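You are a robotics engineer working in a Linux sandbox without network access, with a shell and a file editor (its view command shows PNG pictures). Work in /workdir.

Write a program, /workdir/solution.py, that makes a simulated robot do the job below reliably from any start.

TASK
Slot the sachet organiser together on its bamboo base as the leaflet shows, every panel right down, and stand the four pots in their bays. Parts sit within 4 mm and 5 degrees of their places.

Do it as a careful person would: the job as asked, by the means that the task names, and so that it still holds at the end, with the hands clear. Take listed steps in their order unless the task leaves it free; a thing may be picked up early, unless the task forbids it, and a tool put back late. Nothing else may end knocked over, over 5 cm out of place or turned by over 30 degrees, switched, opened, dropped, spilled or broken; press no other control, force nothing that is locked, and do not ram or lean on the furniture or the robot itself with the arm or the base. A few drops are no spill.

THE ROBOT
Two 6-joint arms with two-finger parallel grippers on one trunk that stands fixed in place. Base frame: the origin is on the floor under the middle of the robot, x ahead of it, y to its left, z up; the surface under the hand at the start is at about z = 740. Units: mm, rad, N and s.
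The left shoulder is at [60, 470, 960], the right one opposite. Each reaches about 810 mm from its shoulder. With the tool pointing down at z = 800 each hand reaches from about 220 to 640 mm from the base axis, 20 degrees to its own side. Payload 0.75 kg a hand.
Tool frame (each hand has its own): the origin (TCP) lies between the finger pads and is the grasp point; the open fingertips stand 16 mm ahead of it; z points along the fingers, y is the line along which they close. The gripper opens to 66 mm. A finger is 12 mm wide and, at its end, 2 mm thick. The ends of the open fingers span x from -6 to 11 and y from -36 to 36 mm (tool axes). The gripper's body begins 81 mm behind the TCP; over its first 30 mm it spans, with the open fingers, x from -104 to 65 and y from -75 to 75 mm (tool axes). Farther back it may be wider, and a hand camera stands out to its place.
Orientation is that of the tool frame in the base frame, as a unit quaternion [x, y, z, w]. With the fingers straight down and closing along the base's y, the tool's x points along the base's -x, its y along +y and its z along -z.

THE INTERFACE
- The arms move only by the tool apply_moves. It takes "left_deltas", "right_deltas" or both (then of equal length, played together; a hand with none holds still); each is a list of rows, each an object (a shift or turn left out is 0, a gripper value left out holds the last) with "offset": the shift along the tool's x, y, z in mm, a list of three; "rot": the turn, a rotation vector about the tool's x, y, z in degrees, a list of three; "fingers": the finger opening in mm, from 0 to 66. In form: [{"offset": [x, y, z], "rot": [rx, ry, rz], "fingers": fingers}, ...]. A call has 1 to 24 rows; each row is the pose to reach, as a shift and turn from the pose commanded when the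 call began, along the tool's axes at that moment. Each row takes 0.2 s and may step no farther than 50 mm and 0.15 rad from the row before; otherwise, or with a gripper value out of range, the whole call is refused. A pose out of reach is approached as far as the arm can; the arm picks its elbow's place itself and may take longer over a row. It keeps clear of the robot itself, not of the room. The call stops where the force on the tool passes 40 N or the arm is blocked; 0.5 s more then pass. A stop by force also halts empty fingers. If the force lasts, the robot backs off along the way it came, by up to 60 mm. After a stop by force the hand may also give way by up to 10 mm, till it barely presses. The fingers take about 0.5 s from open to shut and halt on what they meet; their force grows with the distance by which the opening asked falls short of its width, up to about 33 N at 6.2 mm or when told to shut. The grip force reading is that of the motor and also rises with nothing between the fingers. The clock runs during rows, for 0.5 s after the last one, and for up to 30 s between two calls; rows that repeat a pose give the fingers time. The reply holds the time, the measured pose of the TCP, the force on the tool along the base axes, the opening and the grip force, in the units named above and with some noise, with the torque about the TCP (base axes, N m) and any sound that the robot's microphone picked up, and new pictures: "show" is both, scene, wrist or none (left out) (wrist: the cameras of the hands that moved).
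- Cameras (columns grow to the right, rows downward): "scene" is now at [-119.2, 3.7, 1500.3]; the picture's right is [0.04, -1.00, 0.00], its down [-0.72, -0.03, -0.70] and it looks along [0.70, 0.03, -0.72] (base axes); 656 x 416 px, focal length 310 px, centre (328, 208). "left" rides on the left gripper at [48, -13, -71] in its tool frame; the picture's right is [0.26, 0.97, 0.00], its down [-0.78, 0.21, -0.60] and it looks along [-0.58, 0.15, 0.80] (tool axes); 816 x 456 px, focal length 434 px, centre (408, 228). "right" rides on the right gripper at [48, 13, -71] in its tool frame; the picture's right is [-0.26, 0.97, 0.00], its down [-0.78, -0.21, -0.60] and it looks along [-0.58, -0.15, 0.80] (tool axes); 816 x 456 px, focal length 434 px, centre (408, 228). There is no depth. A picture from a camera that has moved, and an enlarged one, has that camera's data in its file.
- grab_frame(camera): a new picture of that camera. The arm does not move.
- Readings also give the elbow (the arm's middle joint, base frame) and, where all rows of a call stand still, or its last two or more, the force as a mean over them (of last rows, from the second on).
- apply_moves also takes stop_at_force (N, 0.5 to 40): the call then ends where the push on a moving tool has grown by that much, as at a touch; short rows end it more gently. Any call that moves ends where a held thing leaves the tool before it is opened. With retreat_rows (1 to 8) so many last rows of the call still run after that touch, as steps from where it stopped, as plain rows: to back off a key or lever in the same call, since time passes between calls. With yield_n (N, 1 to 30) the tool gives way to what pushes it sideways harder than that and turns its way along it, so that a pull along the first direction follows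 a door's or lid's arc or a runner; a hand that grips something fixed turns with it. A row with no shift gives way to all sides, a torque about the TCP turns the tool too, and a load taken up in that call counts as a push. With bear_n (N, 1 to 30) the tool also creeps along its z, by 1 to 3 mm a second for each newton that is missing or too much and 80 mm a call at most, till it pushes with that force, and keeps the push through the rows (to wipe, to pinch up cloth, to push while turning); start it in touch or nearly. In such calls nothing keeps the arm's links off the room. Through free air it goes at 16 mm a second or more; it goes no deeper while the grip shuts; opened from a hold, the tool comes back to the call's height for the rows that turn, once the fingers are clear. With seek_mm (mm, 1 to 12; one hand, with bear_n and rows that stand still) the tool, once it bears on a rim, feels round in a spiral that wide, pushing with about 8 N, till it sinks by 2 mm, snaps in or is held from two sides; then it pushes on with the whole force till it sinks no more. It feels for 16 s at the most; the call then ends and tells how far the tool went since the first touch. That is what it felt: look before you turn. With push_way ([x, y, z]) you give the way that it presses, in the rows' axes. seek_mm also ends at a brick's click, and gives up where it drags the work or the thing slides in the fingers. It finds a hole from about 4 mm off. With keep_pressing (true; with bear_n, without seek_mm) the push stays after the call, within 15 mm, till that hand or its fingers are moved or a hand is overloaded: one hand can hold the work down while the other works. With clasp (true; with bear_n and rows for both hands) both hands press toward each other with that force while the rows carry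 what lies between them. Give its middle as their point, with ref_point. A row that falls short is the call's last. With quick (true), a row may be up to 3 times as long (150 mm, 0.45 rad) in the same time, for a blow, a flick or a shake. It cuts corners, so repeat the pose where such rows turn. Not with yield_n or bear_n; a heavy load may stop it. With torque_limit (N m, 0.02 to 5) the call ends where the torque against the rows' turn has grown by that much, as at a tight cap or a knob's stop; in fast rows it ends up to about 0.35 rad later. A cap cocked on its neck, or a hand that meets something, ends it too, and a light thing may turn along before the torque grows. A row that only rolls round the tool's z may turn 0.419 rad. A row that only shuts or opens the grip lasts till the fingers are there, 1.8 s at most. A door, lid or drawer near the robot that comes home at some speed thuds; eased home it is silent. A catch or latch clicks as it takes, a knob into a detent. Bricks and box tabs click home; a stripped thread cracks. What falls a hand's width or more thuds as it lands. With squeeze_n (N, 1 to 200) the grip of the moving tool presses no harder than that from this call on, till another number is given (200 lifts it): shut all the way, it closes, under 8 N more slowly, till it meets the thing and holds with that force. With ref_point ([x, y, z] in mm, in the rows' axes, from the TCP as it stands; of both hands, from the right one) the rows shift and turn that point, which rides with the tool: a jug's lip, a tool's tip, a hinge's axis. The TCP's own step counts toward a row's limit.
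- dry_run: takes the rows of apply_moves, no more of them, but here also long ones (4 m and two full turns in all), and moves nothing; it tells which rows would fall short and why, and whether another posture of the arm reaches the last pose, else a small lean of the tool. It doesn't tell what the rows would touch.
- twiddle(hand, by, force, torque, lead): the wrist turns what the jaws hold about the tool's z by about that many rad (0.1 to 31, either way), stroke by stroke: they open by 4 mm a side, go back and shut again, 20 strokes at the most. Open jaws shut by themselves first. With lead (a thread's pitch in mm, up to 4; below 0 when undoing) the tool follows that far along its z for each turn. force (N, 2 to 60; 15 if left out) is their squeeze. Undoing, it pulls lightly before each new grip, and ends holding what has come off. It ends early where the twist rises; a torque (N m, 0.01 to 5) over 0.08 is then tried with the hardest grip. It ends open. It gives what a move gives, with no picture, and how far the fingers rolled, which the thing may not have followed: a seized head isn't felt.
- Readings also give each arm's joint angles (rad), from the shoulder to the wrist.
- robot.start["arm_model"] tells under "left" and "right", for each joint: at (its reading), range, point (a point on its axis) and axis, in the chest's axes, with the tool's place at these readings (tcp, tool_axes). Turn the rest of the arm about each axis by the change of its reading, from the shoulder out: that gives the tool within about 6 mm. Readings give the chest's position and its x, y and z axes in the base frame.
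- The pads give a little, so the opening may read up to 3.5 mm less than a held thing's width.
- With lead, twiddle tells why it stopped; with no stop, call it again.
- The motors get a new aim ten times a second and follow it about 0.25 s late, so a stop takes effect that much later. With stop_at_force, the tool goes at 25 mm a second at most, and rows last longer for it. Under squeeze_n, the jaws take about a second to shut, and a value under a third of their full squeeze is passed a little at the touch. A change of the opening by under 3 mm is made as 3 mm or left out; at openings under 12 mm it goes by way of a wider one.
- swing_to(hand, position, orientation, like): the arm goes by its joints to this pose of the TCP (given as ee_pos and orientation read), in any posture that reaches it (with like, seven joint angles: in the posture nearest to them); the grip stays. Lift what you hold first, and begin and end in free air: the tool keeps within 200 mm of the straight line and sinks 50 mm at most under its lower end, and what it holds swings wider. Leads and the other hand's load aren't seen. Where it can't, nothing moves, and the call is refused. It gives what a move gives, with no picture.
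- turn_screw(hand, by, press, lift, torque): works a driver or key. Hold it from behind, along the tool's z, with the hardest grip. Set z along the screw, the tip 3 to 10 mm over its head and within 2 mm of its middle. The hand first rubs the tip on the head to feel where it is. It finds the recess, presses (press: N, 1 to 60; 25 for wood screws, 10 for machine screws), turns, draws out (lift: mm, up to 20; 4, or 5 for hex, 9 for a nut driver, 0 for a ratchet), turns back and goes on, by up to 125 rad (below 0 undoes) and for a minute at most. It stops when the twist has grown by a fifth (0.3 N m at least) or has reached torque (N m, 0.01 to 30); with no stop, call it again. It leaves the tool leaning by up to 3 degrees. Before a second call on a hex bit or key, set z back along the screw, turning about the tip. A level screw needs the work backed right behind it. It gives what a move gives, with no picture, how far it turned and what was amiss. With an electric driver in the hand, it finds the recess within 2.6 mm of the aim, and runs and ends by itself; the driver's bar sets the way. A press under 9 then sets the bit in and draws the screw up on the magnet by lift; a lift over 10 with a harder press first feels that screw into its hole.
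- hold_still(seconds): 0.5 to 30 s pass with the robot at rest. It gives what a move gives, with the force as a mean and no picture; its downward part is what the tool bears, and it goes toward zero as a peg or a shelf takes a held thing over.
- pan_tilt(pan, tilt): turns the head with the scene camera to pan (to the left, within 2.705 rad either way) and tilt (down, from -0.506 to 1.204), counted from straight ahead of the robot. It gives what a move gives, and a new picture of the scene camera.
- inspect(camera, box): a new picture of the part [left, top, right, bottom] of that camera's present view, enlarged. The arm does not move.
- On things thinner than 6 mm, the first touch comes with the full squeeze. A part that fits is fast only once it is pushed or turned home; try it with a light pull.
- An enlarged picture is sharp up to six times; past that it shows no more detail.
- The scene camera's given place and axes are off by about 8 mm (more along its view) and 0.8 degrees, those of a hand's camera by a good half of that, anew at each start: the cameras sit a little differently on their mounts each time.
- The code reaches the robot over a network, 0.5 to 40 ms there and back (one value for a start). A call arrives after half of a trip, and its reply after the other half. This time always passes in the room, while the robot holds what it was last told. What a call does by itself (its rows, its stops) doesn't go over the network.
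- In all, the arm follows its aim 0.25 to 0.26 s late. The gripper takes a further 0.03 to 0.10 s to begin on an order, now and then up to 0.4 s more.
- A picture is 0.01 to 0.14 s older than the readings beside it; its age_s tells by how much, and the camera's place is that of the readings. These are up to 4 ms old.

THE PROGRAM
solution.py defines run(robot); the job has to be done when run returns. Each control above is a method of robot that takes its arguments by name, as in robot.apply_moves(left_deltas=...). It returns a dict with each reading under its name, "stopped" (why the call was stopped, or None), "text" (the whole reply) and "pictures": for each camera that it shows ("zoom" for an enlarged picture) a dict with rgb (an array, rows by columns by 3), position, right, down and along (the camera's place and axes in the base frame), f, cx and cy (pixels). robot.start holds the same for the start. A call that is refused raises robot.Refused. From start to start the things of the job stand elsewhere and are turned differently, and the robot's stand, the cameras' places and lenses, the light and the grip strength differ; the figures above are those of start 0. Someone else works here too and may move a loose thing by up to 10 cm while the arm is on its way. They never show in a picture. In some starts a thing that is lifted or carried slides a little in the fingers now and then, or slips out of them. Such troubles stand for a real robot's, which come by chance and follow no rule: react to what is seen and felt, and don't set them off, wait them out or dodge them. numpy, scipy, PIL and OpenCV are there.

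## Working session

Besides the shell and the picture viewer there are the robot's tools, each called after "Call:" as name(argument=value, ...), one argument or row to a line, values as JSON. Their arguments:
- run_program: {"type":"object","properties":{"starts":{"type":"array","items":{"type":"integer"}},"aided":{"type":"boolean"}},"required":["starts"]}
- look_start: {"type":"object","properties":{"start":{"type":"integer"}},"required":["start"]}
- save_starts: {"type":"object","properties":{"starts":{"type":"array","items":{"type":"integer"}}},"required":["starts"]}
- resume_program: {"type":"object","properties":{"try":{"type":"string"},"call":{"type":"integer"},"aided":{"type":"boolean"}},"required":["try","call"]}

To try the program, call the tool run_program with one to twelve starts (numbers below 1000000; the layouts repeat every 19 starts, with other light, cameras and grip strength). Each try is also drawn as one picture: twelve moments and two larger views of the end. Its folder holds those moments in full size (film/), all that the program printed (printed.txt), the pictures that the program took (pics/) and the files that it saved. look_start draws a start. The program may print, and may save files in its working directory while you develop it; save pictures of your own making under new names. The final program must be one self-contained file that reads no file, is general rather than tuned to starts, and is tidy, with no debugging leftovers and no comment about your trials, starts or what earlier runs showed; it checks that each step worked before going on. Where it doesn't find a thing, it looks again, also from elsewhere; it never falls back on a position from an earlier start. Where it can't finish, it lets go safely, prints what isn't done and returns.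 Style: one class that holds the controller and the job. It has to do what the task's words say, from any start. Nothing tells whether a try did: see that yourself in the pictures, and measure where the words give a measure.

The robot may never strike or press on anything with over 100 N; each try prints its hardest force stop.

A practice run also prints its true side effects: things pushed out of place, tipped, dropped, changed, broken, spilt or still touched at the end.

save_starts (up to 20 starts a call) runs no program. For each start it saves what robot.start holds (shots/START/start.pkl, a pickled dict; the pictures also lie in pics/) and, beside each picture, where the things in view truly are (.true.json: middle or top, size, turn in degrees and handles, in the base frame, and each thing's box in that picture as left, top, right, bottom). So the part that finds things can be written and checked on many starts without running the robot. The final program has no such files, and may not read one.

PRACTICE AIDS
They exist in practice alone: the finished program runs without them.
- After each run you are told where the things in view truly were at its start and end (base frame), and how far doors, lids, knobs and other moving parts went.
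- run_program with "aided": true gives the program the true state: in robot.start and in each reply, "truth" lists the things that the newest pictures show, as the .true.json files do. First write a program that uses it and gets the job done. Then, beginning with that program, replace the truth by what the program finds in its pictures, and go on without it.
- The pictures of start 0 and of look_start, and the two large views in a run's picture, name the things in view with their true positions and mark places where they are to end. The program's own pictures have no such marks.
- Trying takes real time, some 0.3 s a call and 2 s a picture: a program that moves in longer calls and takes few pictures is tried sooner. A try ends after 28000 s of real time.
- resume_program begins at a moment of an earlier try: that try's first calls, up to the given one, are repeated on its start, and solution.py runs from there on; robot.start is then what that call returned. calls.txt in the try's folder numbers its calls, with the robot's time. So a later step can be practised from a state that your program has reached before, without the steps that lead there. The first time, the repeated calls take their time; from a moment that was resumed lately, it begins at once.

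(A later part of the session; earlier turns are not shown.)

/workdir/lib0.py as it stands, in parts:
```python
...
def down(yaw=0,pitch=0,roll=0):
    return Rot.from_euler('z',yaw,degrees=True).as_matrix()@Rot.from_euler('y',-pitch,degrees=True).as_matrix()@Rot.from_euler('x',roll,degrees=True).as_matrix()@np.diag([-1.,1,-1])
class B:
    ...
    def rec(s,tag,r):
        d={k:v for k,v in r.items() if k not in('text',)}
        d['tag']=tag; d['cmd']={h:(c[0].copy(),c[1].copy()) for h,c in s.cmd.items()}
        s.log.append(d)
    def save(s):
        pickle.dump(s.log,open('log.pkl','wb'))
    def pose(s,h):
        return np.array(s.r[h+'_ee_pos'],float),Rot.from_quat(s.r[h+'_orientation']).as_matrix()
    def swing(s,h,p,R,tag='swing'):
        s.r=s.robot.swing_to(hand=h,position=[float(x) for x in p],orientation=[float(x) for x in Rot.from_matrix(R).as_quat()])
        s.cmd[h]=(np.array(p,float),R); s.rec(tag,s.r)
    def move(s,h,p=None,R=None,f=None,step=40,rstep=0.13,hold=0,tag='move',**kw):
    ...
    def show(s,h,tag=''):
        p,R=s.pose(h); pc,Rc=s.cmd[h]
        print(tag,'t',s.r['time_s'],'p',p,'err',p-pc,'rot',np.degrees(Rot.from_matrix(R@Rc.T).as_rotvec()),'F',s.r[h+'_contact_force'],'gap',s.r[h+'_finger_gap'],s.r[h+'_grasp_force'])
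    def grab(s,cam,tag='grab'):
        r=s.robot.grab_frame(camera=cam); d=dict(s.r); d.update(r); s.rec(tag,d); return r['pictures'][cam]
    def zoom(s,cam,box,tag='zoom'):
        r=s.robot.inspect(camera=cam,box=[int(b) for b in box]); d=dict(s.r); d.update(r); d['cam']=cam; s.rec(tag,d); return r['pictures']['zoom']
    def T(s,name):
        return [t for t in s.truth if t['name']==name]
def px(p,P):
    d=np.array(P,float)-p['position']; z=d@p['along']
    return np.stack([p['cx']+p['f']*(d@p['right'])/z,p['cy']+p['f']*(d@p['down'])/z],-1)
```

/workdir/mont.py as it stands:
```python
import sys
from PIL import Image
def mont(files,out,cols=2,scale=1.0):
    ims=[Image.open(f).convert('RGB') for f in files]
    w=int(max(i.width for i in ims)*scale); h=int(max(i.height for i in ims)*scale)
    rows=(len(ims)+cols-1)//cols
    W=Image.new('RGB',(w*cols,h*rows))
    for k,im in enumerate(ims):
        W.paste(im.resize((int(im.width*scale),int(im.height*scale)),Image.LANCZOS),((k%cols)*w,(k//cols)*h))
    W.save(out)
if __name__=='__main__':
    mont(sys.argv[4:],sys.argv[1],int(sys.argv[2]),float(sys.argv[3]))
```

```bash
cd /workdir; head -42 runs/005_start0/printed.txt; ls runs/005_start0 runs/005_start0/pics; P=runs/005_start0/pics; python3 mont.py pics/m1.png 2 1 $P/00[1-9]_left.png $P/00[1-9]_scene.png
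```

```text
/workdir/runs/005_start0
 t 3.6 p [ 412.3  144.6 1001.1] err [-0.7 -2.4  1.1] rot [-0.06 -0.08 -0.34] F [-9.2, 6.5, -3.0] gap 66.0 0.0
 t 4.7 p [394.3 145.4 945.2] err [ 1.3 -1.6 -4.8] rot [ 0.57  1.15 -0.23] F [6.3, -5.0, -0.9] gap 66.0 0.1
 t 5.6 p [395.6 146.1 905.5] err [ 2.6 -0.9  5.5] rot [-0.23 -0.46 -0.34] F [0.6, 0.1, 2.4] gap 0.0 22.8
0 1 t 6.4 p [395.8 145.9 903.9] err [ 1.8 -1.1  3.9] rot [-0.23 -0.34 -0.34] F [-1.0, 0.7, 1.3] gap 0.0 23.3
0 2 t 7.1 p [395.6 146.1 903.1] err [ 0.6 -0.9  3.1] rot [-0.11 -0.23 -0.34] F [-1.6, 1.9, 1.4] gap 0.0 23.2
0 3 t 7.8 p [395.6 146.2 902.4] err [-0.4 -0.8  2.4] rot [-0.11 -0.23 -0.34] F [-3.1, 3.1, 1.2] gap 0.0 22.5
0 4 t 8.5 p [395.3 146.5 901.9] err [-1.7 -0.5  1.9] rot [ 0.11  0.   -0.34] F [-3.9, 4.0, 0.7] gap 0.0 23.4
0 5 t 9.2 p [395.7 146.1 901.4] err [-2.3 -0.9  1.4] rot [ 0.23  0.11 -0.34] F [-5.1, 4.4, -0.3] gap 0.0 23.5
0 6 t 9.9 p [395.8 146.  901.4] err [-3.2 -1.   1.4] rot [ 0.23  0.11 -0.34] F [-4.9, 3.9, 0.1] gap 0.0 23.1
0 5 t 10.6 p [395.9 146.  901.4] err [-2.1 -1.   1.4] rot [ 0.23  0.11 -0.23] F [-4.2, 2.3, 0.6] gap 0.0 22.9
0 4 t 11.3 p [396.1 146.  901.4] err [-0.9 -1.   1.4] rot [ 0.23  0.11 -0.23] F [-0.1, 0.1, 0.3] gap 0.0 23.1
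0 3 t 12.0 p [396.2 145.9 901.4] err [ 0.2 -1.1  1.4] rot [ 0.11  0.   -0.23] F [0.9, -0.9, 1.6] gap 0.0 23.0
0 2 t 12.8 p [396.1 145.9 900.7] err [ 1.1 -1.1  0.7] rot [ 0.11  0.   -0.23] F [3.4, -1.9, 1.2] gap 0.0 23.5
0 1 t 13.5 p [395.6 146.6 899.7] err [ 1.6 -0.4 -0.3] rot [ 0.23  0.11 -0.23] F [3.4, -3.9, 0.9] gap 0.0 22.8
0 0 t 14.2 p [394.6 147.4 898.2] err [ 1.6  0.4 -1.8] rot [ 0.34  0.23 -0.23] F [4.1, -2.5, -0.3] gap 0.0 23.2
0 -1 t 14.9 p [394.6 147.7 897.6] err [ 2.6  0.7 -2.4] rot [ 0.34  0.23 -0.23] F [4.9, -4.3, 0.8] gap 0.0 23.3
0 -2 t 15.6 p [393.4 148.4 896.2] err [ 2.4  1.4 -3.8] rot [ 0.46  0.34 -0.11] F [4.1, -4.3, 0.1] gap 0.0 23.1
0 0 t 16.3 p [393.3 148.4 896.2] err [ 0.3  1.4 -3.8] rot [ 0.46  0.34 -0.23] F [-0.7, 1.0, -1.1] gap 0.0 23.0
1 1 t 17.0 p [393.3 148.4 896.3] err [ 0.3  0.4 -3.7] rot [ 0.46  0.34 -0.23] F [1.5, -1.0, -1.5] gap 0.0 22.9
1 2 t 17.7 p [393.3 148.4 896.3] err [ 0.3 -0.6 -3.7] rot [ 0.46  0.34 -0.23] F [3.3, -3.6, -1.0] gap 0.0 23.4
1 3 t 18.4 p [393.3 148.4 896.3] err [ 0.3 -1.6 -3.7] rot [ 0.46  0.34 -0.23] F [3.4, -4.4, 0.0] gap 0.0 22.9
1 4 t 19.1 p [392.7 149.4 895. ] err [-0.3 -1.6 -5. ] rot [ 0.57  0.34 -0.23] F [5.0, -5.2, -0.4] gap 0.0 23.5
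1 5 t 19.8 p [392.6 149.6 895. ] err [-0.4 -2.4 -5. ] rot [ 0.57  0.46 -0.23] F [5.1, -5.6, -0.5] gap 0.0 22.8
1 6 t 20.5 p [391.4 150.7 894.3] err [-1.6 -2.3 -5.7] rot [ 0.69  0.57 -0.23] F [5.1, -5.5, -0.8] gap 0.0 22.7
1 5 t 21.2 p [391.7 150.9 894.3] err [-1.3 -1.1 -5.7] rot [ 0.69  0.46 -0.23] F [4.3, -5.4, -1.7] gap 0.0 23.3
1 4 t 21.9 p [391.7 151.  894.4] err [-1.3  0.  -5.6] rot [ 0.69  0.46 -0.23] F [1.0, -2.6, -3.2] gap 0.0 22.5
1 3 t 22.6 p [391.5 151.1 894.5] err [-1.5  1.1 -5.5] rot [ 0.69  0.57 -0.23] F [-0.8, 0.2, -1.8] gap 0.0 22.9
1 2 t 23.4 p [392.1 151.  895.6] err [-0.9  2.  -4.4] rot [ 0.69  0.57 -0.23] F [-2.7, 1.3, -1.6] gap 0.0 23.0
1 1 t 24.1 p [392.5 150.5 896.4] err [-0.5  2.5 -3.6] rot [ 0.57  0.46 -0.23] F [-2.5, 2.4, -1.2] gap 0.0 23.0
1 0 t 24.8 p [392.6 150.3 896.7] err [-0.4  3.3 -3.3] rot [ 0.57  0.46 -0.23] F [-2.2, 3.3, -1.7] gap 0.0 23.0
1 -1 t 25.5 p [393.2 149.3 898.1] err [ 0.2  3.3 -1.9] rot [ 0.46  0.34 -0.23] F [-3.0, 3.7, -1.2] gap 0.0 22.8
1 -2 t 26.2 p [393.7 148.8 899.1] err [ 0.7  3.8 -0.9] rot [ 0.46  0.34 -0.11] F [-4.0, 2.8, -1.0] gap 0.0 22.8
1 0 t 26.9 p [393.7 148.7 899.2] err [ 0.7  1.7 -0.8] rot [ 0.46  0.34 -0.11] F [-0.2, 0.6, -0.1] gap 0.0 22.6
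2 1 t 27.6 p [393.7 148.6 899.2] err [ 0.7  1.6 -1.8] rot [ 0.46  0.34 -0.11] F [0.9, 0.7, 0.3] gap 0.0 23.3
2 2 t 28.3 p [393.3 148.9 899.2] err [ 0.3  1.9 -2.8] rot [ 0.46  0.34 -0.11] F [0.5, 0.6, -1.2] gap 0.0 23.2
2 3 t 29.0 p [393.2 148.9 899.3] err [ 0.2  1.9 -3.7] rot [ 0.46  0.34 -0.11] F [-1.7, 1.6, -1.3] gap 0.0 23.2
2 4 t 29.7 p [392.8 149.5 899.4] err [-0.2  2.5 -4.6] rot [ 0.69  0.46 -0.11] F [-1.3, 1.3, -1.9] gap 0.0 23.3
2 5 t 30.4 p [392.4 149.8 899.6] err [-0.6  2.8 -5.4] rot [ 0.8   0.57 -0.11] F [-1.4, 1.2, -1.7] gap 0.0 23.4
2 6 t 31.1 p [391.9 149.7 899.8] err [-1.1  2.7 -6.2] rot [ 0.8   0.69 -0.11] F [0.1, 0.5, -2.2] gap 0.0 23.4
2 5 t 31.9 p [392.  149.6 900. ] err [-1.   2.6 -5. ] rot [ 0.8   0.69 -0.11] F [-2.0, 0.9, -1.4] gap 0.0 23.0
2 4 t 32.5 p [392.2 149.5 900.1] err [-0.8  2.5 -3.9] rot [ 0.8   0.57 -0.11] F [-1.2, 1.0, -1.7] gap 0.0 23.2
runs/005_start0:
calls.txt
film
film.png
log.pkl
pics
printed.txt
solution.py

runs/005_start0/pics:
000_left.json
000_left.png
000_right.json
000_right.png
000_scene.json
000_scene.png
003_left.json
003_left.png
005_left.json
005_left.png
008_left.json
008_left.png
009_scene.json
009_scene.png
```

View /workdir/pics/m1.png

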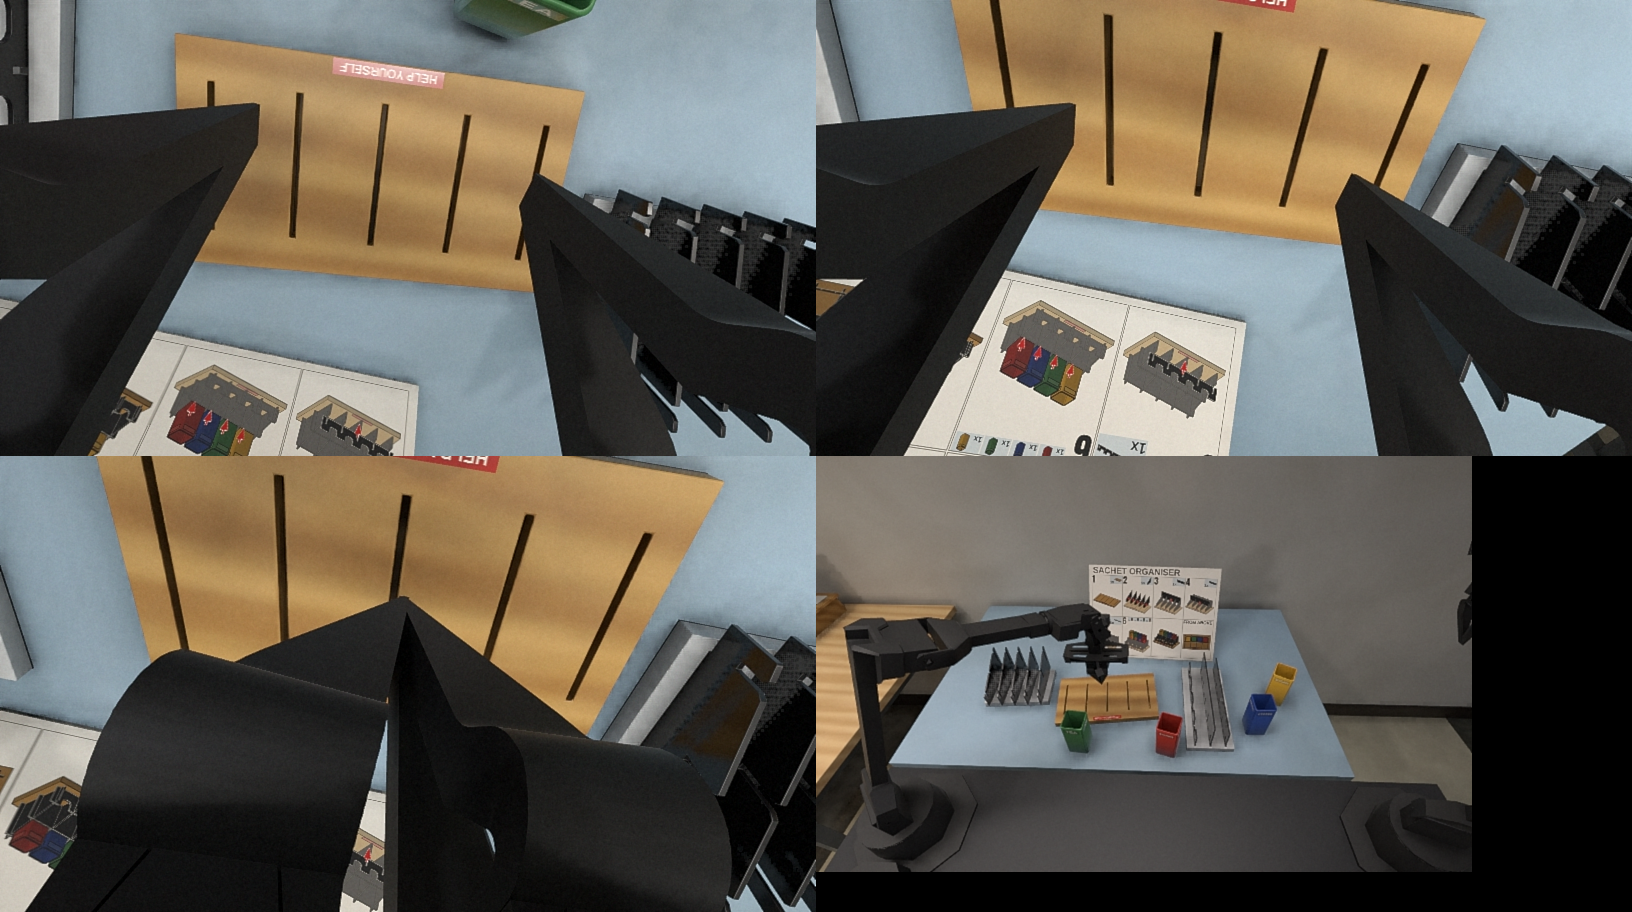

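```bash
cd /workdir; cat > solution.py <<'E'
import sys,os,time; sys.path.insert(0,'/workdir')
from lib0 import *
def run(robot):
    b=B(robot); t0=time.time()
    b.swing('right',[300,-560,1150],down())
    h='left'
    t=b.T('organiser divider')[-1]; c=np.array(t['centre']); yaw=t['yaw']+90
    R=down(yaw); u=-R[:,0]
    g=c+u*18
    b.move(h,[g[0],g[1],930],R,f=30); b.show(h); b.grab(h)
    b.move(h,[g[0],g[1],870],R,f=30); b.show(h); b.grab(h)
    b.move(h,[g[0],g[1],822],R,f=30,step=15); b.show(h); b.grab(h)
    sc=b.grab('scene'); q=px(sc,b.pose(h)[0]); b.zoom('scene',[q[0]-55,q[1]-35,q[0]+55,q[1]+35])
    b.move(h,f=0,hold=3); b.show(h); b.grab(h)
    print([ (t['centre'],t['yaw'],t['tilt']) for t in b.log[-1]['truth'] if 'divider' in t['name']])
    b.move(h,[g[0],g[1],980],R,step=15); b.show(h); b.grab(h)
    print([ (t['centre'],t['yaw'],t['tilt']) for t in b.log[-1]['truth'] if 'divider' in t['name']])
    R2=down(0,30)@Rot.from_euler('z',90,degrees=True).as_matrix()
    b.move(h,[330,250,1130],R2); b.show(h)
    b.r=robot.pan_tilt(pan=0.3,tilt=0.75); b.rec('pt',b.r); sc=b.r['pictures']['scene']
    print([ (t['centre'],t['yaw'],t['tilt']) for t in b.log[-1]['truth'] if 'divider' in t['name']])
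    q=px(sc,b.pose(h)[0]+R2[:,2]*30); b.zoom('scene',[q[0]-70,q[1]-45,q[0]+70,q[1]+45])
    print(time.time()-t0)
    b.save()
E
```

```text
(no output)
```

Call:
run_program(
  starts=[0],
  aided=true,
)

```text
start 0: the program ran to its end; ended at 15 s after 16 calls; force stops 0; side effects: sc divider is still touched; picture: runs/006_start0/film.png
truly, at the start (base frame, mm): organiser base middle [453.0, 147.0, 749.0], turned -83.0 degrees; organiser divider middle [483.0, 497.0, 800.0], turned -86.0 degrees; organiser divider middle [485.0, 459.0, 800.0], turned -86.0 degrees; organiser divider middle [487.0, 421.0, 800.0], turned -86.0 degrees; organiser divider middle [490.0, 383.0, 800.0], turned -86.0 degrees; organiser divider middle [492.0, 345.0, 800.0], turned -86.0 degrees; notched organiser wall middle [435.0, -105.0, 767.0], turned 0.0 degrees; low organiser wall middle [435.0, -185.0, 778.0], turned 0.0 degrees; tall organiser wall middle [435.0, -145.0, 790.0], turned 0.0 degrees; yellow sugar pot middle [476.0, -358.0, 799.0], turned 63.0 degrees; green tea pot middle [301.0, 203.0, 799.0], turned -95.0 degrees; blue coffee pot middle [368.0, -274.0, 799.0], turned 91.0 degrees; red straw pot middle [298.0, -32.0, 799.0], turned -17.0 degrees; wall holder middle [435.0, -145.0, 748.0], turned -90.0 degrees; divider holder middle [487.0, 421.0, 749.0], turned -86.0 degrees; leaflet middle [727.0, 16.0, 873.0], turned -93.0 degrees
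truly, at the end (base frame, mm): organiser base middle [453.0, 147.0, 749.0], turned -83.0 degrees; organiser divider middle [482.0, 497.0, 800.0], turned -87.0 degrees; organiser divider middle [484.0, 459.0, 800.0], turned -87.0 degrees; organiser divider middle [487.0, 421.0, 800.0], turned -87.0 degrees; organiser divider middle [489.0, 383.0, 800.0], turned -87.0 degrees; organiser divider middle [342.0, 265.0, 1108.0], turned -179.0 degrees; notched organiser wall middle [435.0, -105.0, 767.0], turned 0.0 degrees; low organiser wall middle [435.0, -185.0, 778.0], turned 0.0 degrees; tall organiser wall middle [435.0, -145.0, 790.0], turned 0.0 degrees; yellow sugar pot middle [476.0, -358.0, 799.0], turned 63.0 degrees; green tea pot middle [301.0, 203.0, 799.0], turned -95.0 degrees; blue coffee pot middle [368.0, -274.0, 799.0], turned 91.0 degrees; red straw pot middle [298.0, -32.0, 799.0], turned -17.0 degrees; divider holder middle [487.0, 421.0, 749.0], turned -87.0 degrees
 t 3.9 p [505.7 345.6 929.8] err [-4.26 -0.66 -0.2 ] rot [-0.36  0.33  0.24] F [-6.8, 1.7, -0.5] gap 29.9 0.0
 t 4.8 p [509.3 344.2 876. ] err [-0.66 -2.06  6.  ] rot [-0.56 -0.36  0.13] F [1.0, -0.6, 2.0] gap 29.9 0.0
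 t 6.1 p [511.6 343.7 827.2] err [ 1.64 -2.56  5.2 ] rot [-0.67 -0.48  0.24] F [1.3, -0.3, 2.0] gap 29.9 0.1
 t 7.7 p [511.3 346.9 826.3] err [1.34 0.64 4.3 ] rot [-0.11 -0.23  0.01] F [-3.2, 2.6, 3.8] gap 3.1 33.2
[([483.0, 497.0, 800.0], -86.0, 0), ([485.0, 459.0, 800.0], -86.0, 0), ([487.0, 421.0, 800.0], -86.0, 0), ([490.0, 383.0, 800.0], -86.0, 0), ([492.0, 344.0, 800.0], -86.0, 1), ([487.0, 421.0, 749.0], -86.0, 0)]
 t 10.4 p [507.4 346.8 966.9] err [ -2.56   0.54 -13.1 ] rot [0.17 1.73 0.13] F [0.5, 0.2, -3.7] gap 2.9 33.3
[([482.0, 497.0, 800.0], -87.0, 0), ([484.0, 459.0, 800.0], -87.0, 0), ([487.0, 421.0, 800.0], -87.0, 0), ([489.0, 383.0, 800.0], -87.0, 0), ([488.0, 344.0, 941.0], -86.0, 0), ([487.0, 421.0, 749.0], -87.0, 0)]
 t 13.8 p [ 330.9  249.3 1128.4] err [ 0.9 -0.7 -1.6] rot [-0.15  0.34  0.55] F [3.4, -3.8, 2.4] gap 2.9 33.1
[([482.0, 497.0, 800.0], -87.0, 0), ([484.0, 459.0, 800.0], -87.0, 0), ([487.0, 421.0, 800.0], -87.0, 0), ([489.0, 383.0, 800.0], -87.0, 0), ([342.0, 265.0, 1108.0], -179.0, 30), ([487.0, 421.0, 749.0], -87.0, 0)]
24.13741946220398
```

```bash
cd /workdir; P=runs/006_start0/pics; ls $P | grep png | tr '\n' ' '; python3 mont.py pics/m1.png 2 0.9 $(ls $P/*.png | grep -v 000_ | grep -v scene)
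```

```text
000_left.png 000_right.png 000_scene.png 003_left.png 005_left.png 008_left.png 009_scene.png 010_zoom.png 012_left.png 014_left.png 017_scene.png 018_zoom.png 
```

View /workdir/pics/m1.png

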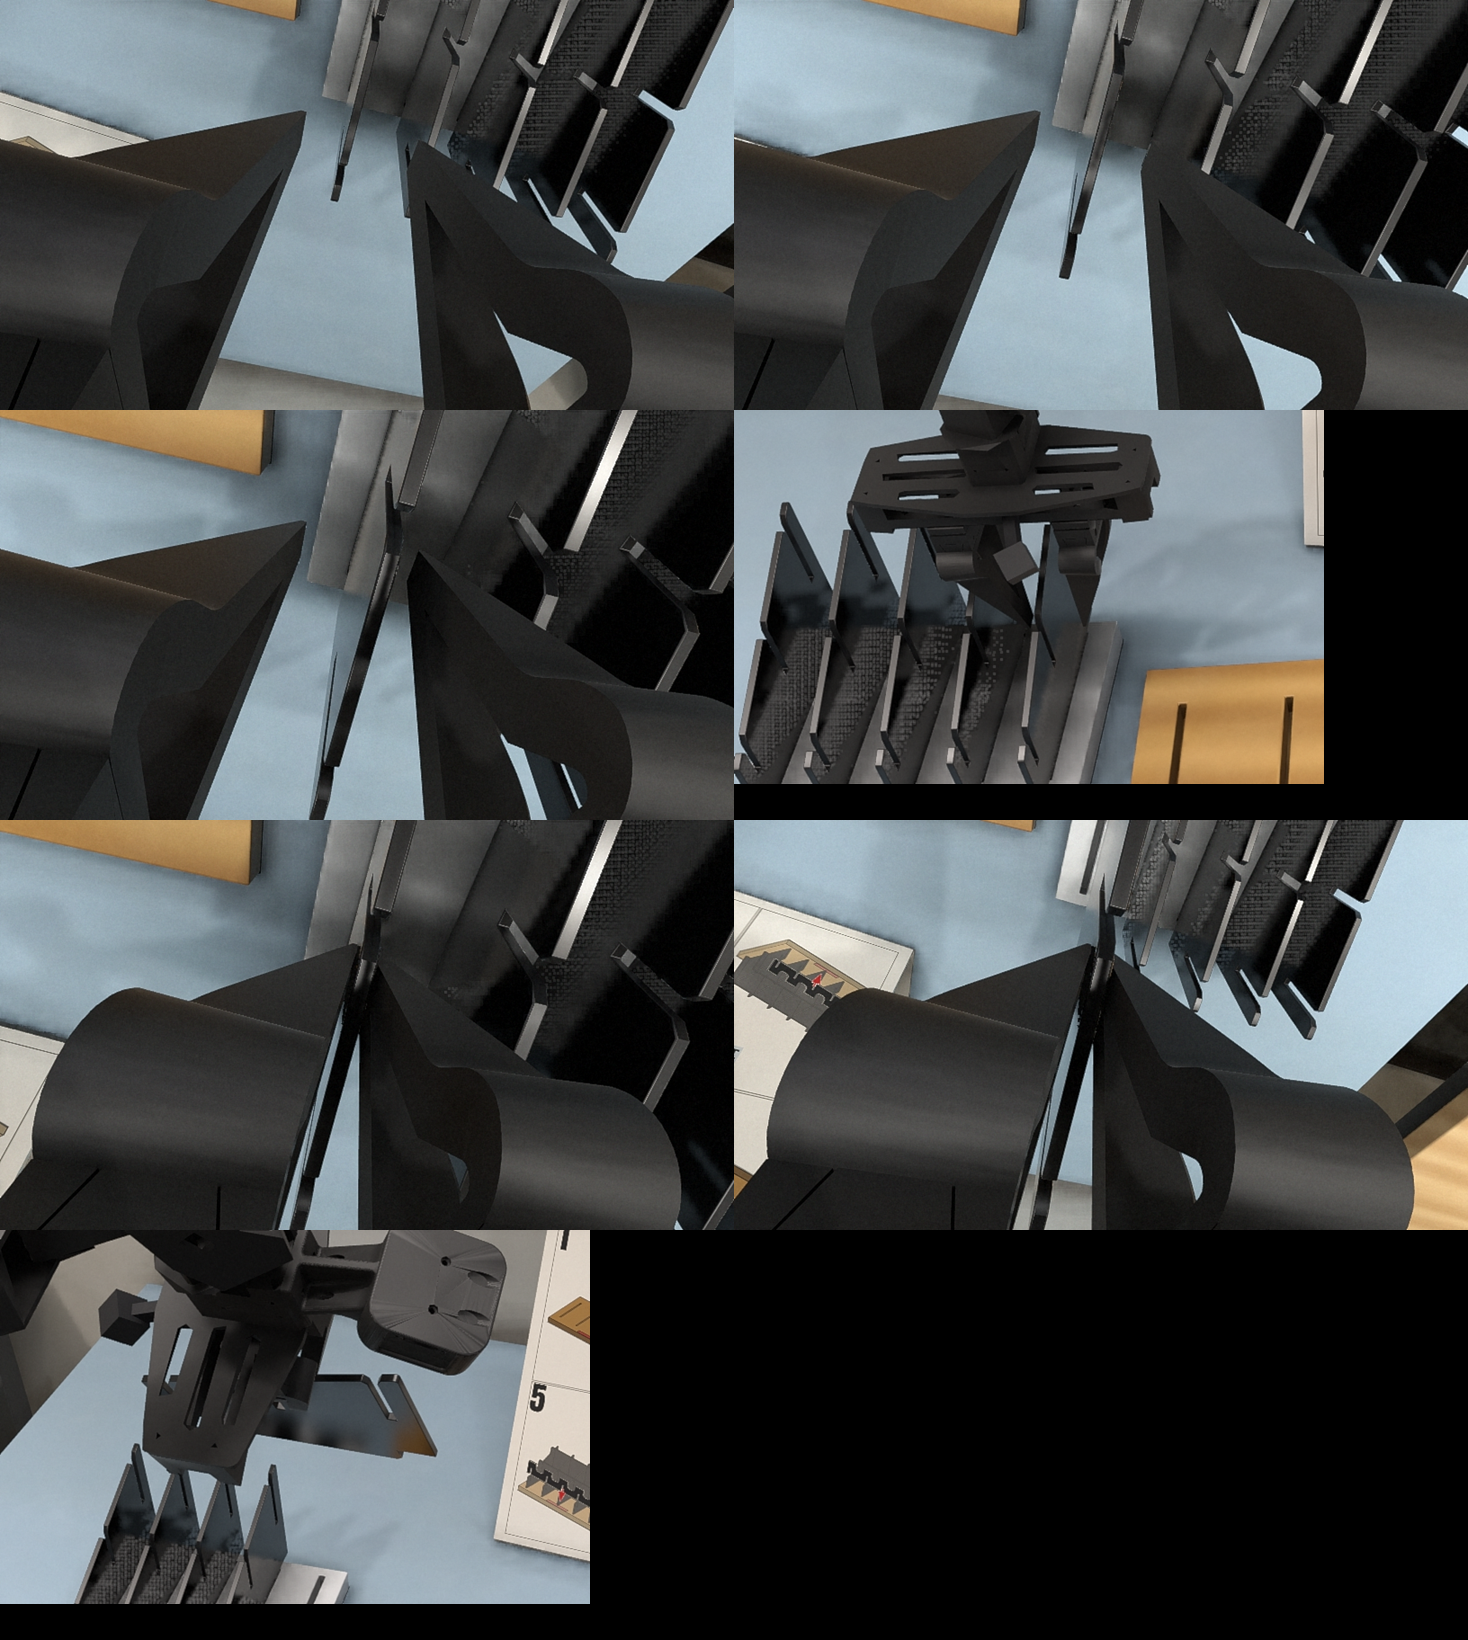

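```bash
cd /workdir; cat > solution.py <<'E'
import sys,os,time; sys.path.insert(0,'/workdir')
from lib0 import *
def tr(b,n): print([ (t['name'][:8],t['centre'],t['yaw'],t['tilt']) for t in b.log[-1]['truth'] if n in t['name']])
def run(robot):
    b=B(robot); t0=time.time()
    b.swing('right',[300,-560,1150],down())
    h='left'
    t=b.T('organiser divider')[-1]; c=np.array(t['centre']); yaw=t['yaw']+90
    R=down(yaw); u=-R[:,0]
    g=c+u*18
    b.move(h,[g[0],g[1],930],R,f=30)
    b.move(h,[g[0],g[1],822],R,f=30,step=15)
    b.move(h,f=0,hold=3)
    b.move(h,[g[0],g[1],980],R,step=15)
    R2=down(0,-35)@Rot.from_euler('z',90,degrees=True).as_matrix()
    b.move(h,[330,120,1020],R2); b.show(h)
    b.r=robot.pan_tilt(pan=0.25,tilt=0.8); b.rec('pt',b.r); sc=b.r['pictures']['scene']; tr(b,'divider')
    q=px(sc,b.pose(h)[0]+R2[:,2]*35); b.zoom('scene',[q[0]-62,q[1]-40,q[0]+62,q[1]+40])
    b.move(h,[500,600,1000],down()); b.show(h)
    h='right'
    for name,z,dump in (('tall organiser wall',825,[620,-560,800]),('low organiser wall',802,[620,-500,800]),('notched organiser wall',779,None)):
        t=b.T(name)[0]; g=np.array(t['centre']); R=down(t['yaw'])
        b.move(h,[g[0],g[1],1000],R,f=30)
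        b.move(h,[g[0],g[1],900],R,f=30); b.grab(h)
        b.move(h,[g[0],g[1],z],R,f=30,step=15); b.show(h); b.grab(h)
        b.move(h,f=0,hold=3); b.show(h); b.grab(h); tr(b,name)
        b.move(h,[g[0],g[1],1000],R,step=15); b.show(h); b.grab(h); tr(b,name)
        R2=down(0,-35)@Rot.from_euler('z',-90,degrees=True).as_matrix()
        b.move(h,[330,-120,1020],R2); b.show(h)
        b.r=robot.pan_tilt(pan=-0.25,tilt=0.8); b.rec('pt',b.r); sc=b.r['pictures']['scene']; tr(b,name)
        q=px(sc,b.pose(h)[0]+R2[:,2]*25); b.zoom('scene',[q[0]-85,q[1]-40,q[0]+85,q[1]+40])
        b.zoom('scene',[q[0]-85,q[1]-30,q[0]+15,q[1]+30])
        if dump:
            b.move(h,[330,-400,1020],down()); b.move(h,[dump[0]-100,dump[1],900],down()); b.move(h,f=40,hold=2);b.move(h,[330,-400,1020],down())
    print(time.time()-t0)
    b.save()
E
```

```text
(no output)
```

Call:
run_program(
  starts=[0],
  aided=true,
)

```text
start 0: the program ran to its end; ended at 78 s after 56 calls; force stops 0; side effects: sc wall middle on the floor; sc wall back on the floor; sc divider is still touched; sc wall front is still touched; picture: runs/007_start0/film.png
truly, at the start (base frame, mm): organiser base middle [453.0, 147.0, 749.0], turned -83.0 degrees; organiser divider middle [483.0, 497.0, 800.0], turned -86.0 degrees; organiser divider middle [485.0, 459.0, 800.0], turned -86.0 degrees; organiser divider middle [487.0, 421.0, 800.0], turned -86.0 degrees; organiser divider middle [490.0, 383.0, 800.0], turned -86.0 degrees; organiser divider middle [492.0, 345.0, 800.0], turned -86.0 degrees; notched organiser wall middle [435.0, -105.0, 767.0], turned 0.0 degrees; low organiser wall middle [435.0, -185.0, 778.0], turned 0.0 degrees; tall organiser wall middle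 [435.0, -145.0, 790.0], turned 0.0 degrees; yellow sugar pot middle [476.0, -358.0, 799.0], turned 63.0 degrees; green tea pot middle [301.0, 203.0, 799.0], turned -95.0 degrees; blue coffee pot middle [368.0, -274.0, 799.0], turned 91.0 degrees; red straw pot middle [298.0, -32.0, 799.0], turned -17.0 degrees; wall holder middle [435.0, -145.0, 748.0], turned -90.0 degrees; divider holder middle [487.0, 421.0, 749.0], turned -86.0 degrees; leaflet middle [727.0, 16.0, 873.0], turned -93.0 degrees
truly, at the end (base frame, mm): organiser base middle [453.0, 147.0, 749.0], turned -83.0 degrees; organiser divider middle [482.0, 497.0, 800.0], turned -87.0 degrees; organiser divider middle [484.0, 459.0, 800.0], turned -87.0 degrees; organiser divider middle [486.0, 421.0, 800.0], turned -87.0 degrees; organiser divider middle [488.0, 383.0, 800.0], turned -87.0 degrees; organiser divider middle [478.0, 599.0, 969.0], turned -90.0 degrees; notched organiser wall middle [331.0, -133.0, 1008.0], turned 91.0 degrees; yellow sugar pot middle [476.0, -358.0, 799.0], turned 63.0 degrees; green tea pot middle [301.0, 203.0, 799.0], turned -95.0 degrees; blue coffee pot middle [368.0, -274.0, 799.0], turned 91.0 degrees; red straw pot middle [298.0, -32.0, 799.0], turned -17.0 degrees; wall holder middle [429.0, -158.0, 748.0], turned -87.0 degrees; divider holder middle [486.0, 421.0, 749.0], turned -87.0 degrees
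 t 13.5 p [ 330.5  122.1 1019.9] err [ 0.5  2.1 -0.1] rot [ 0.5  -0.54  0.78] F [-6.9, 5.9, -1.7] gap 2.9 32.8
[('organise', [482.0, 497.0, 800.0], -87.0, 0), ('organise', [484.0, 459.0, 800.0], -87.0, 0), ('organise', [486.0, 421.0, 800.0], -87.0, 0), ('organise', [488.0, 383.0, 800.0], -87.0, 0), ('organise', [314.0, 138.0, 997.0], -179.0, 34), ('divider ', [486.0, 421.0, 749.0], -87.0, 0)]
 t 17.8 p [494.5 595.6 996.4] err [-5.5 -4.4 -3.6] rot [-1.6   0.69 -0.57] F [-7.0, -2.1, -1.8] gap 2.9 33.2
 t 23.3 p [ 434.8 -147.3  821.2] err [-0.2 -2.3 -3.8] rot [-0.46  0.34  0.11] F [-0.7, 1.3, 1.2] gap 29.9 0.0
 t 24.9 p [ 433.5 -142.9  820.4] err [-1.5  2.1 -4.6] rot [ 0.34  0.34 -0.46] F [-1.6, -0.1, 0.4] gap 4.2 33.0
[('tall org', [435.0, -147.0, 790.0], 0.0, 1)]
 t 27.8 p [ 432.4 -145.   974.7] err [ -2.6   0.  -25.3] rot [-1.83  2.41 -0.11] F [1.7, 2.2, -5.3] gap 3.6 33.6
[('tall org', [434.0, -151.0, 944.0], 3.0, 4)]
 t 30.9 p [ 331.4 -122.7 1011. ] err [ 1.4 -2.7 -9. ] rot [-1.39  0.82 -0.92] F [-7.6, -6.6, -3.1] gap 3.6 32.9
[('tall org', [317.0, -127.0, 989.0], 90.0, 37)]
 t 45.7 p [ 435.  -187.2  799.1] err [ 0.  -2.2 -2.9] rot [-0.34  0.34  0.  ] F [0.7, -1.0, 1.5] gap 29.6 0.1
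 t 47.2 p [ 435.3 -187.3  798.4] err [ 0.3 -2.3 -3.6] rot [-0.46  0.34 -0.23] F [1.3, -0.4, 4.4] gap 3.6 33.3
[('low orga', [434.0, -192.0, 779.0], 2.0, 2)]
 t 50.5 p [ 433.2 -187.6  977.3] err [ -1.8  -2.6 -22.7] rot [-1.6   2.18 -0.23] F [0.5, 0.6, -4.2] gap 3.6 33.0
[('low orga', [432.0, -192.0, 958.0], 3.0, 4)]
 t 53.7 p [ 332.8 -123.5 1012. ] err [ 2.8 -3.5 -8. ] rot [-1.16  0.74 -0.99] F [-7.6, -6.1, -2.8] gap 3.6 32.7
[('low orga', [324.0, -130.0, 998.0], 89.0, 37)]
 t 68.5 p [ 433.6 -108.4  774.8] err [-1.4 -3.4 -4.2] rot [-0.46  0.46  0.11] F [-0.8, 0.7, 1.1] gap 29.6 0.0
 t 70.0 p [ 433.8 -109.5  774. ] err [-1.2 -4.5 -5. ] rot [-0.57  0.34  0.  ] F [-0.4, -0.3, 5.0] gap 3.4 33.2
[('notched ', [430.0, -114.0, 767.0], 2.0, 2)]
 t 73.6 p [ 434.5 -107.8  979.3] err [ -0.5  -2.8 -20.7] rot [-1.72  1.49 -0.11] F [-1.8, -2.6, -3.2] gap 3.4 33.4
[('notched ', [430.0, -112.0, 972.0], 3.0, 3)]
 t 76.8 p [ 332.1 -122.3 1011.9] err [ 2.1 -2.3 -8.1] rot [-1.27  0.74 -0.79] F [-6.3, -6.6, -2.7] gap 3.4 33.0
[('notched ', [331.0, -133.0, 1008.0], 91.0, 37)]
113.88545155525208
```

```bash
cd /workdir; P=runs/007_start0/pics; ls $P | grep png | tr '\n' ' '; python3 mont.py pics/m1.png 2 1.2 $(ls $P/*zoom.png)
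```

```text
000_left.png 000_right.png 000_scene.png 009_scene.png 010_zoom.png 015_right.png 017_right.png 019_right.png 022_right.png 024_scene.png 025_zoom.png 026_zoom.png 035_right.png 037_right.png 039_right.png 042_right.png 044_scene.png 045_zoom.png 046_zoom.png 055_right.png 057_right.png 059_right.png 062_right.png 064_scene.png 065_zoom.png 066_zoom.png 
```

View /workdir/pics/m1.png

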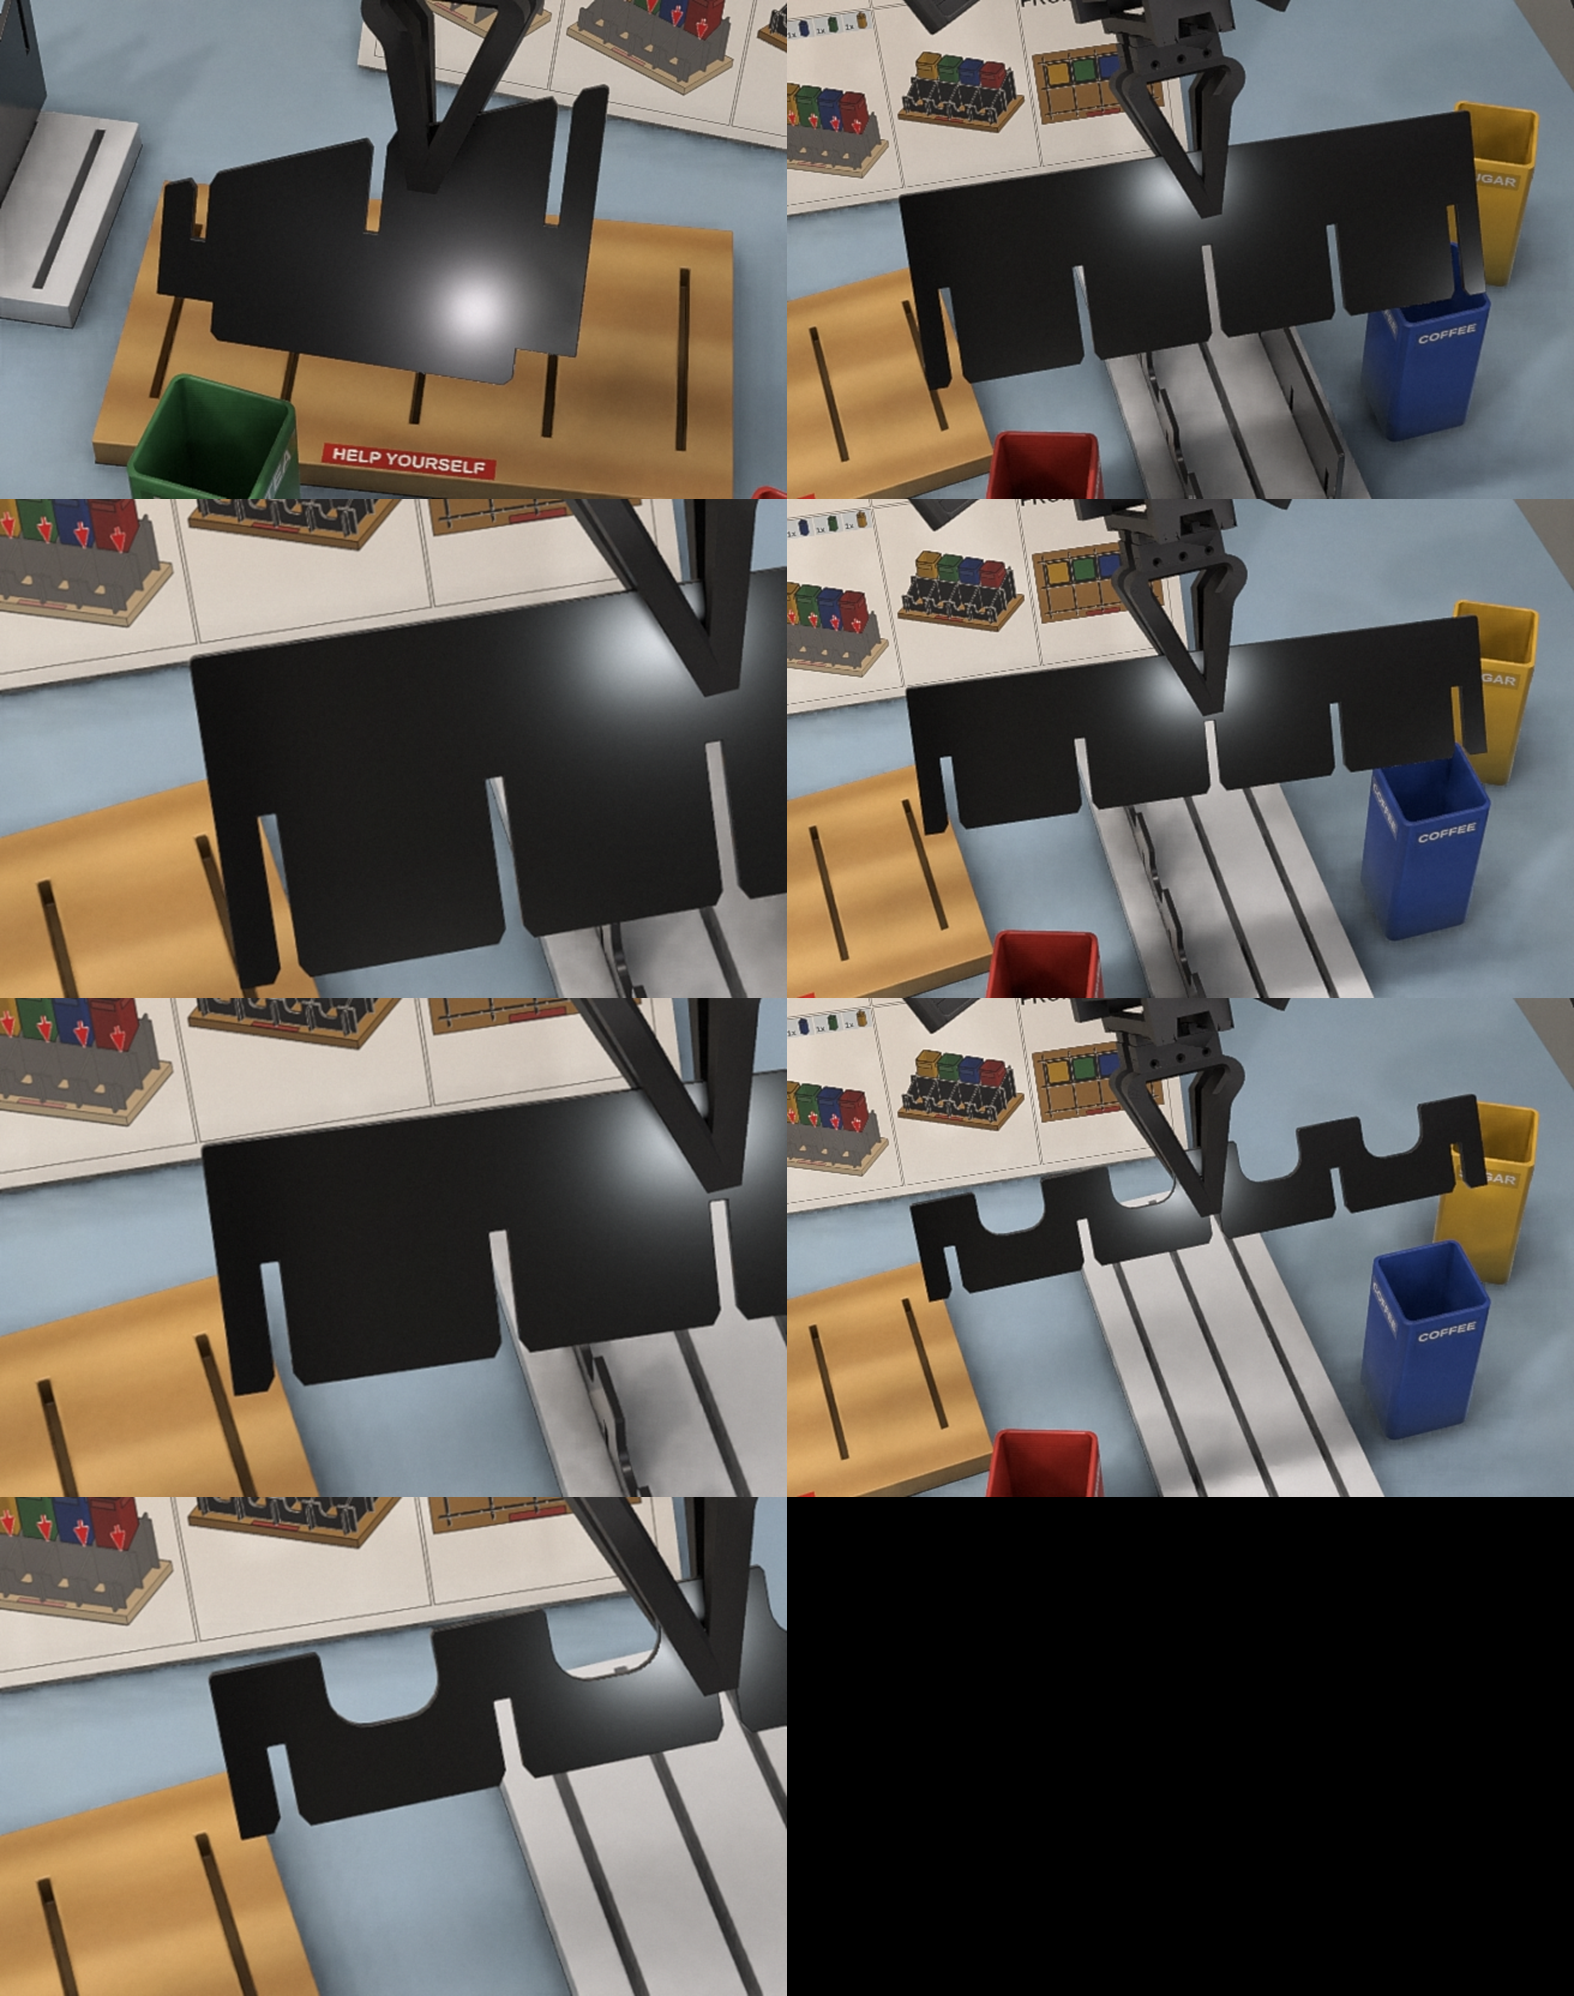

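```bash
cd /workdir; cat > rect.py <<'E'
import pickle,cv2,numpy as np
from lib0 import *
L=pickle.load(open('runs/007_start0/log.pkl','rb'))
Z=[d for d in L if d['tag']=='zoom']
def rect(d,h,c,ext,S,out):
    p=d['pictures']['zoom']; R=Rot.from_quat(d[h+'_orientation']).as_matrix()
    u=-R[:,0]; v=-R[:,2]
    xs=np.arange(-ext[0],ext[0],1/S); ys=np.arange(ext[1],-ext[1],-1/S)
    X,Y=np.meshgrid(xs,ys)
    q=px(p,np.array(c)+X[...,None]*u+Y[...,None]*v).astype(np.float32)
    im=cv2.remap(p['rgb'],q[...,0]-.5,q[...,1]-.5,cv2.INTER_CUBIC)
    for x in range(-ext[0],ext[0],10):
        cv2.line(im,(int((x+ext[0])*S),0),(int((x+ext[0])*S),im.shape[0]),(255,0,255) if x%50==0 else (0,160,0),1)
    for y in range(-ext[1],ext[1],10):
        cv2.line(im,(0,int((y+ext[1])*S)),(im.shape[1],int((y+ext[1])*S)),(255,0,255) if y%50==0 else (0,160,0),1)
    cv2.imwrite(out,im[...,::-1])
rect(Z[0],'left',[314,138,997],(90,70),8,'pics/r0.png')
rect(Z[5],'right',[331,-133,1008],(150,40),5,'pics/r1.png')
E
python3 rect.py
```

```text
(no output)
```

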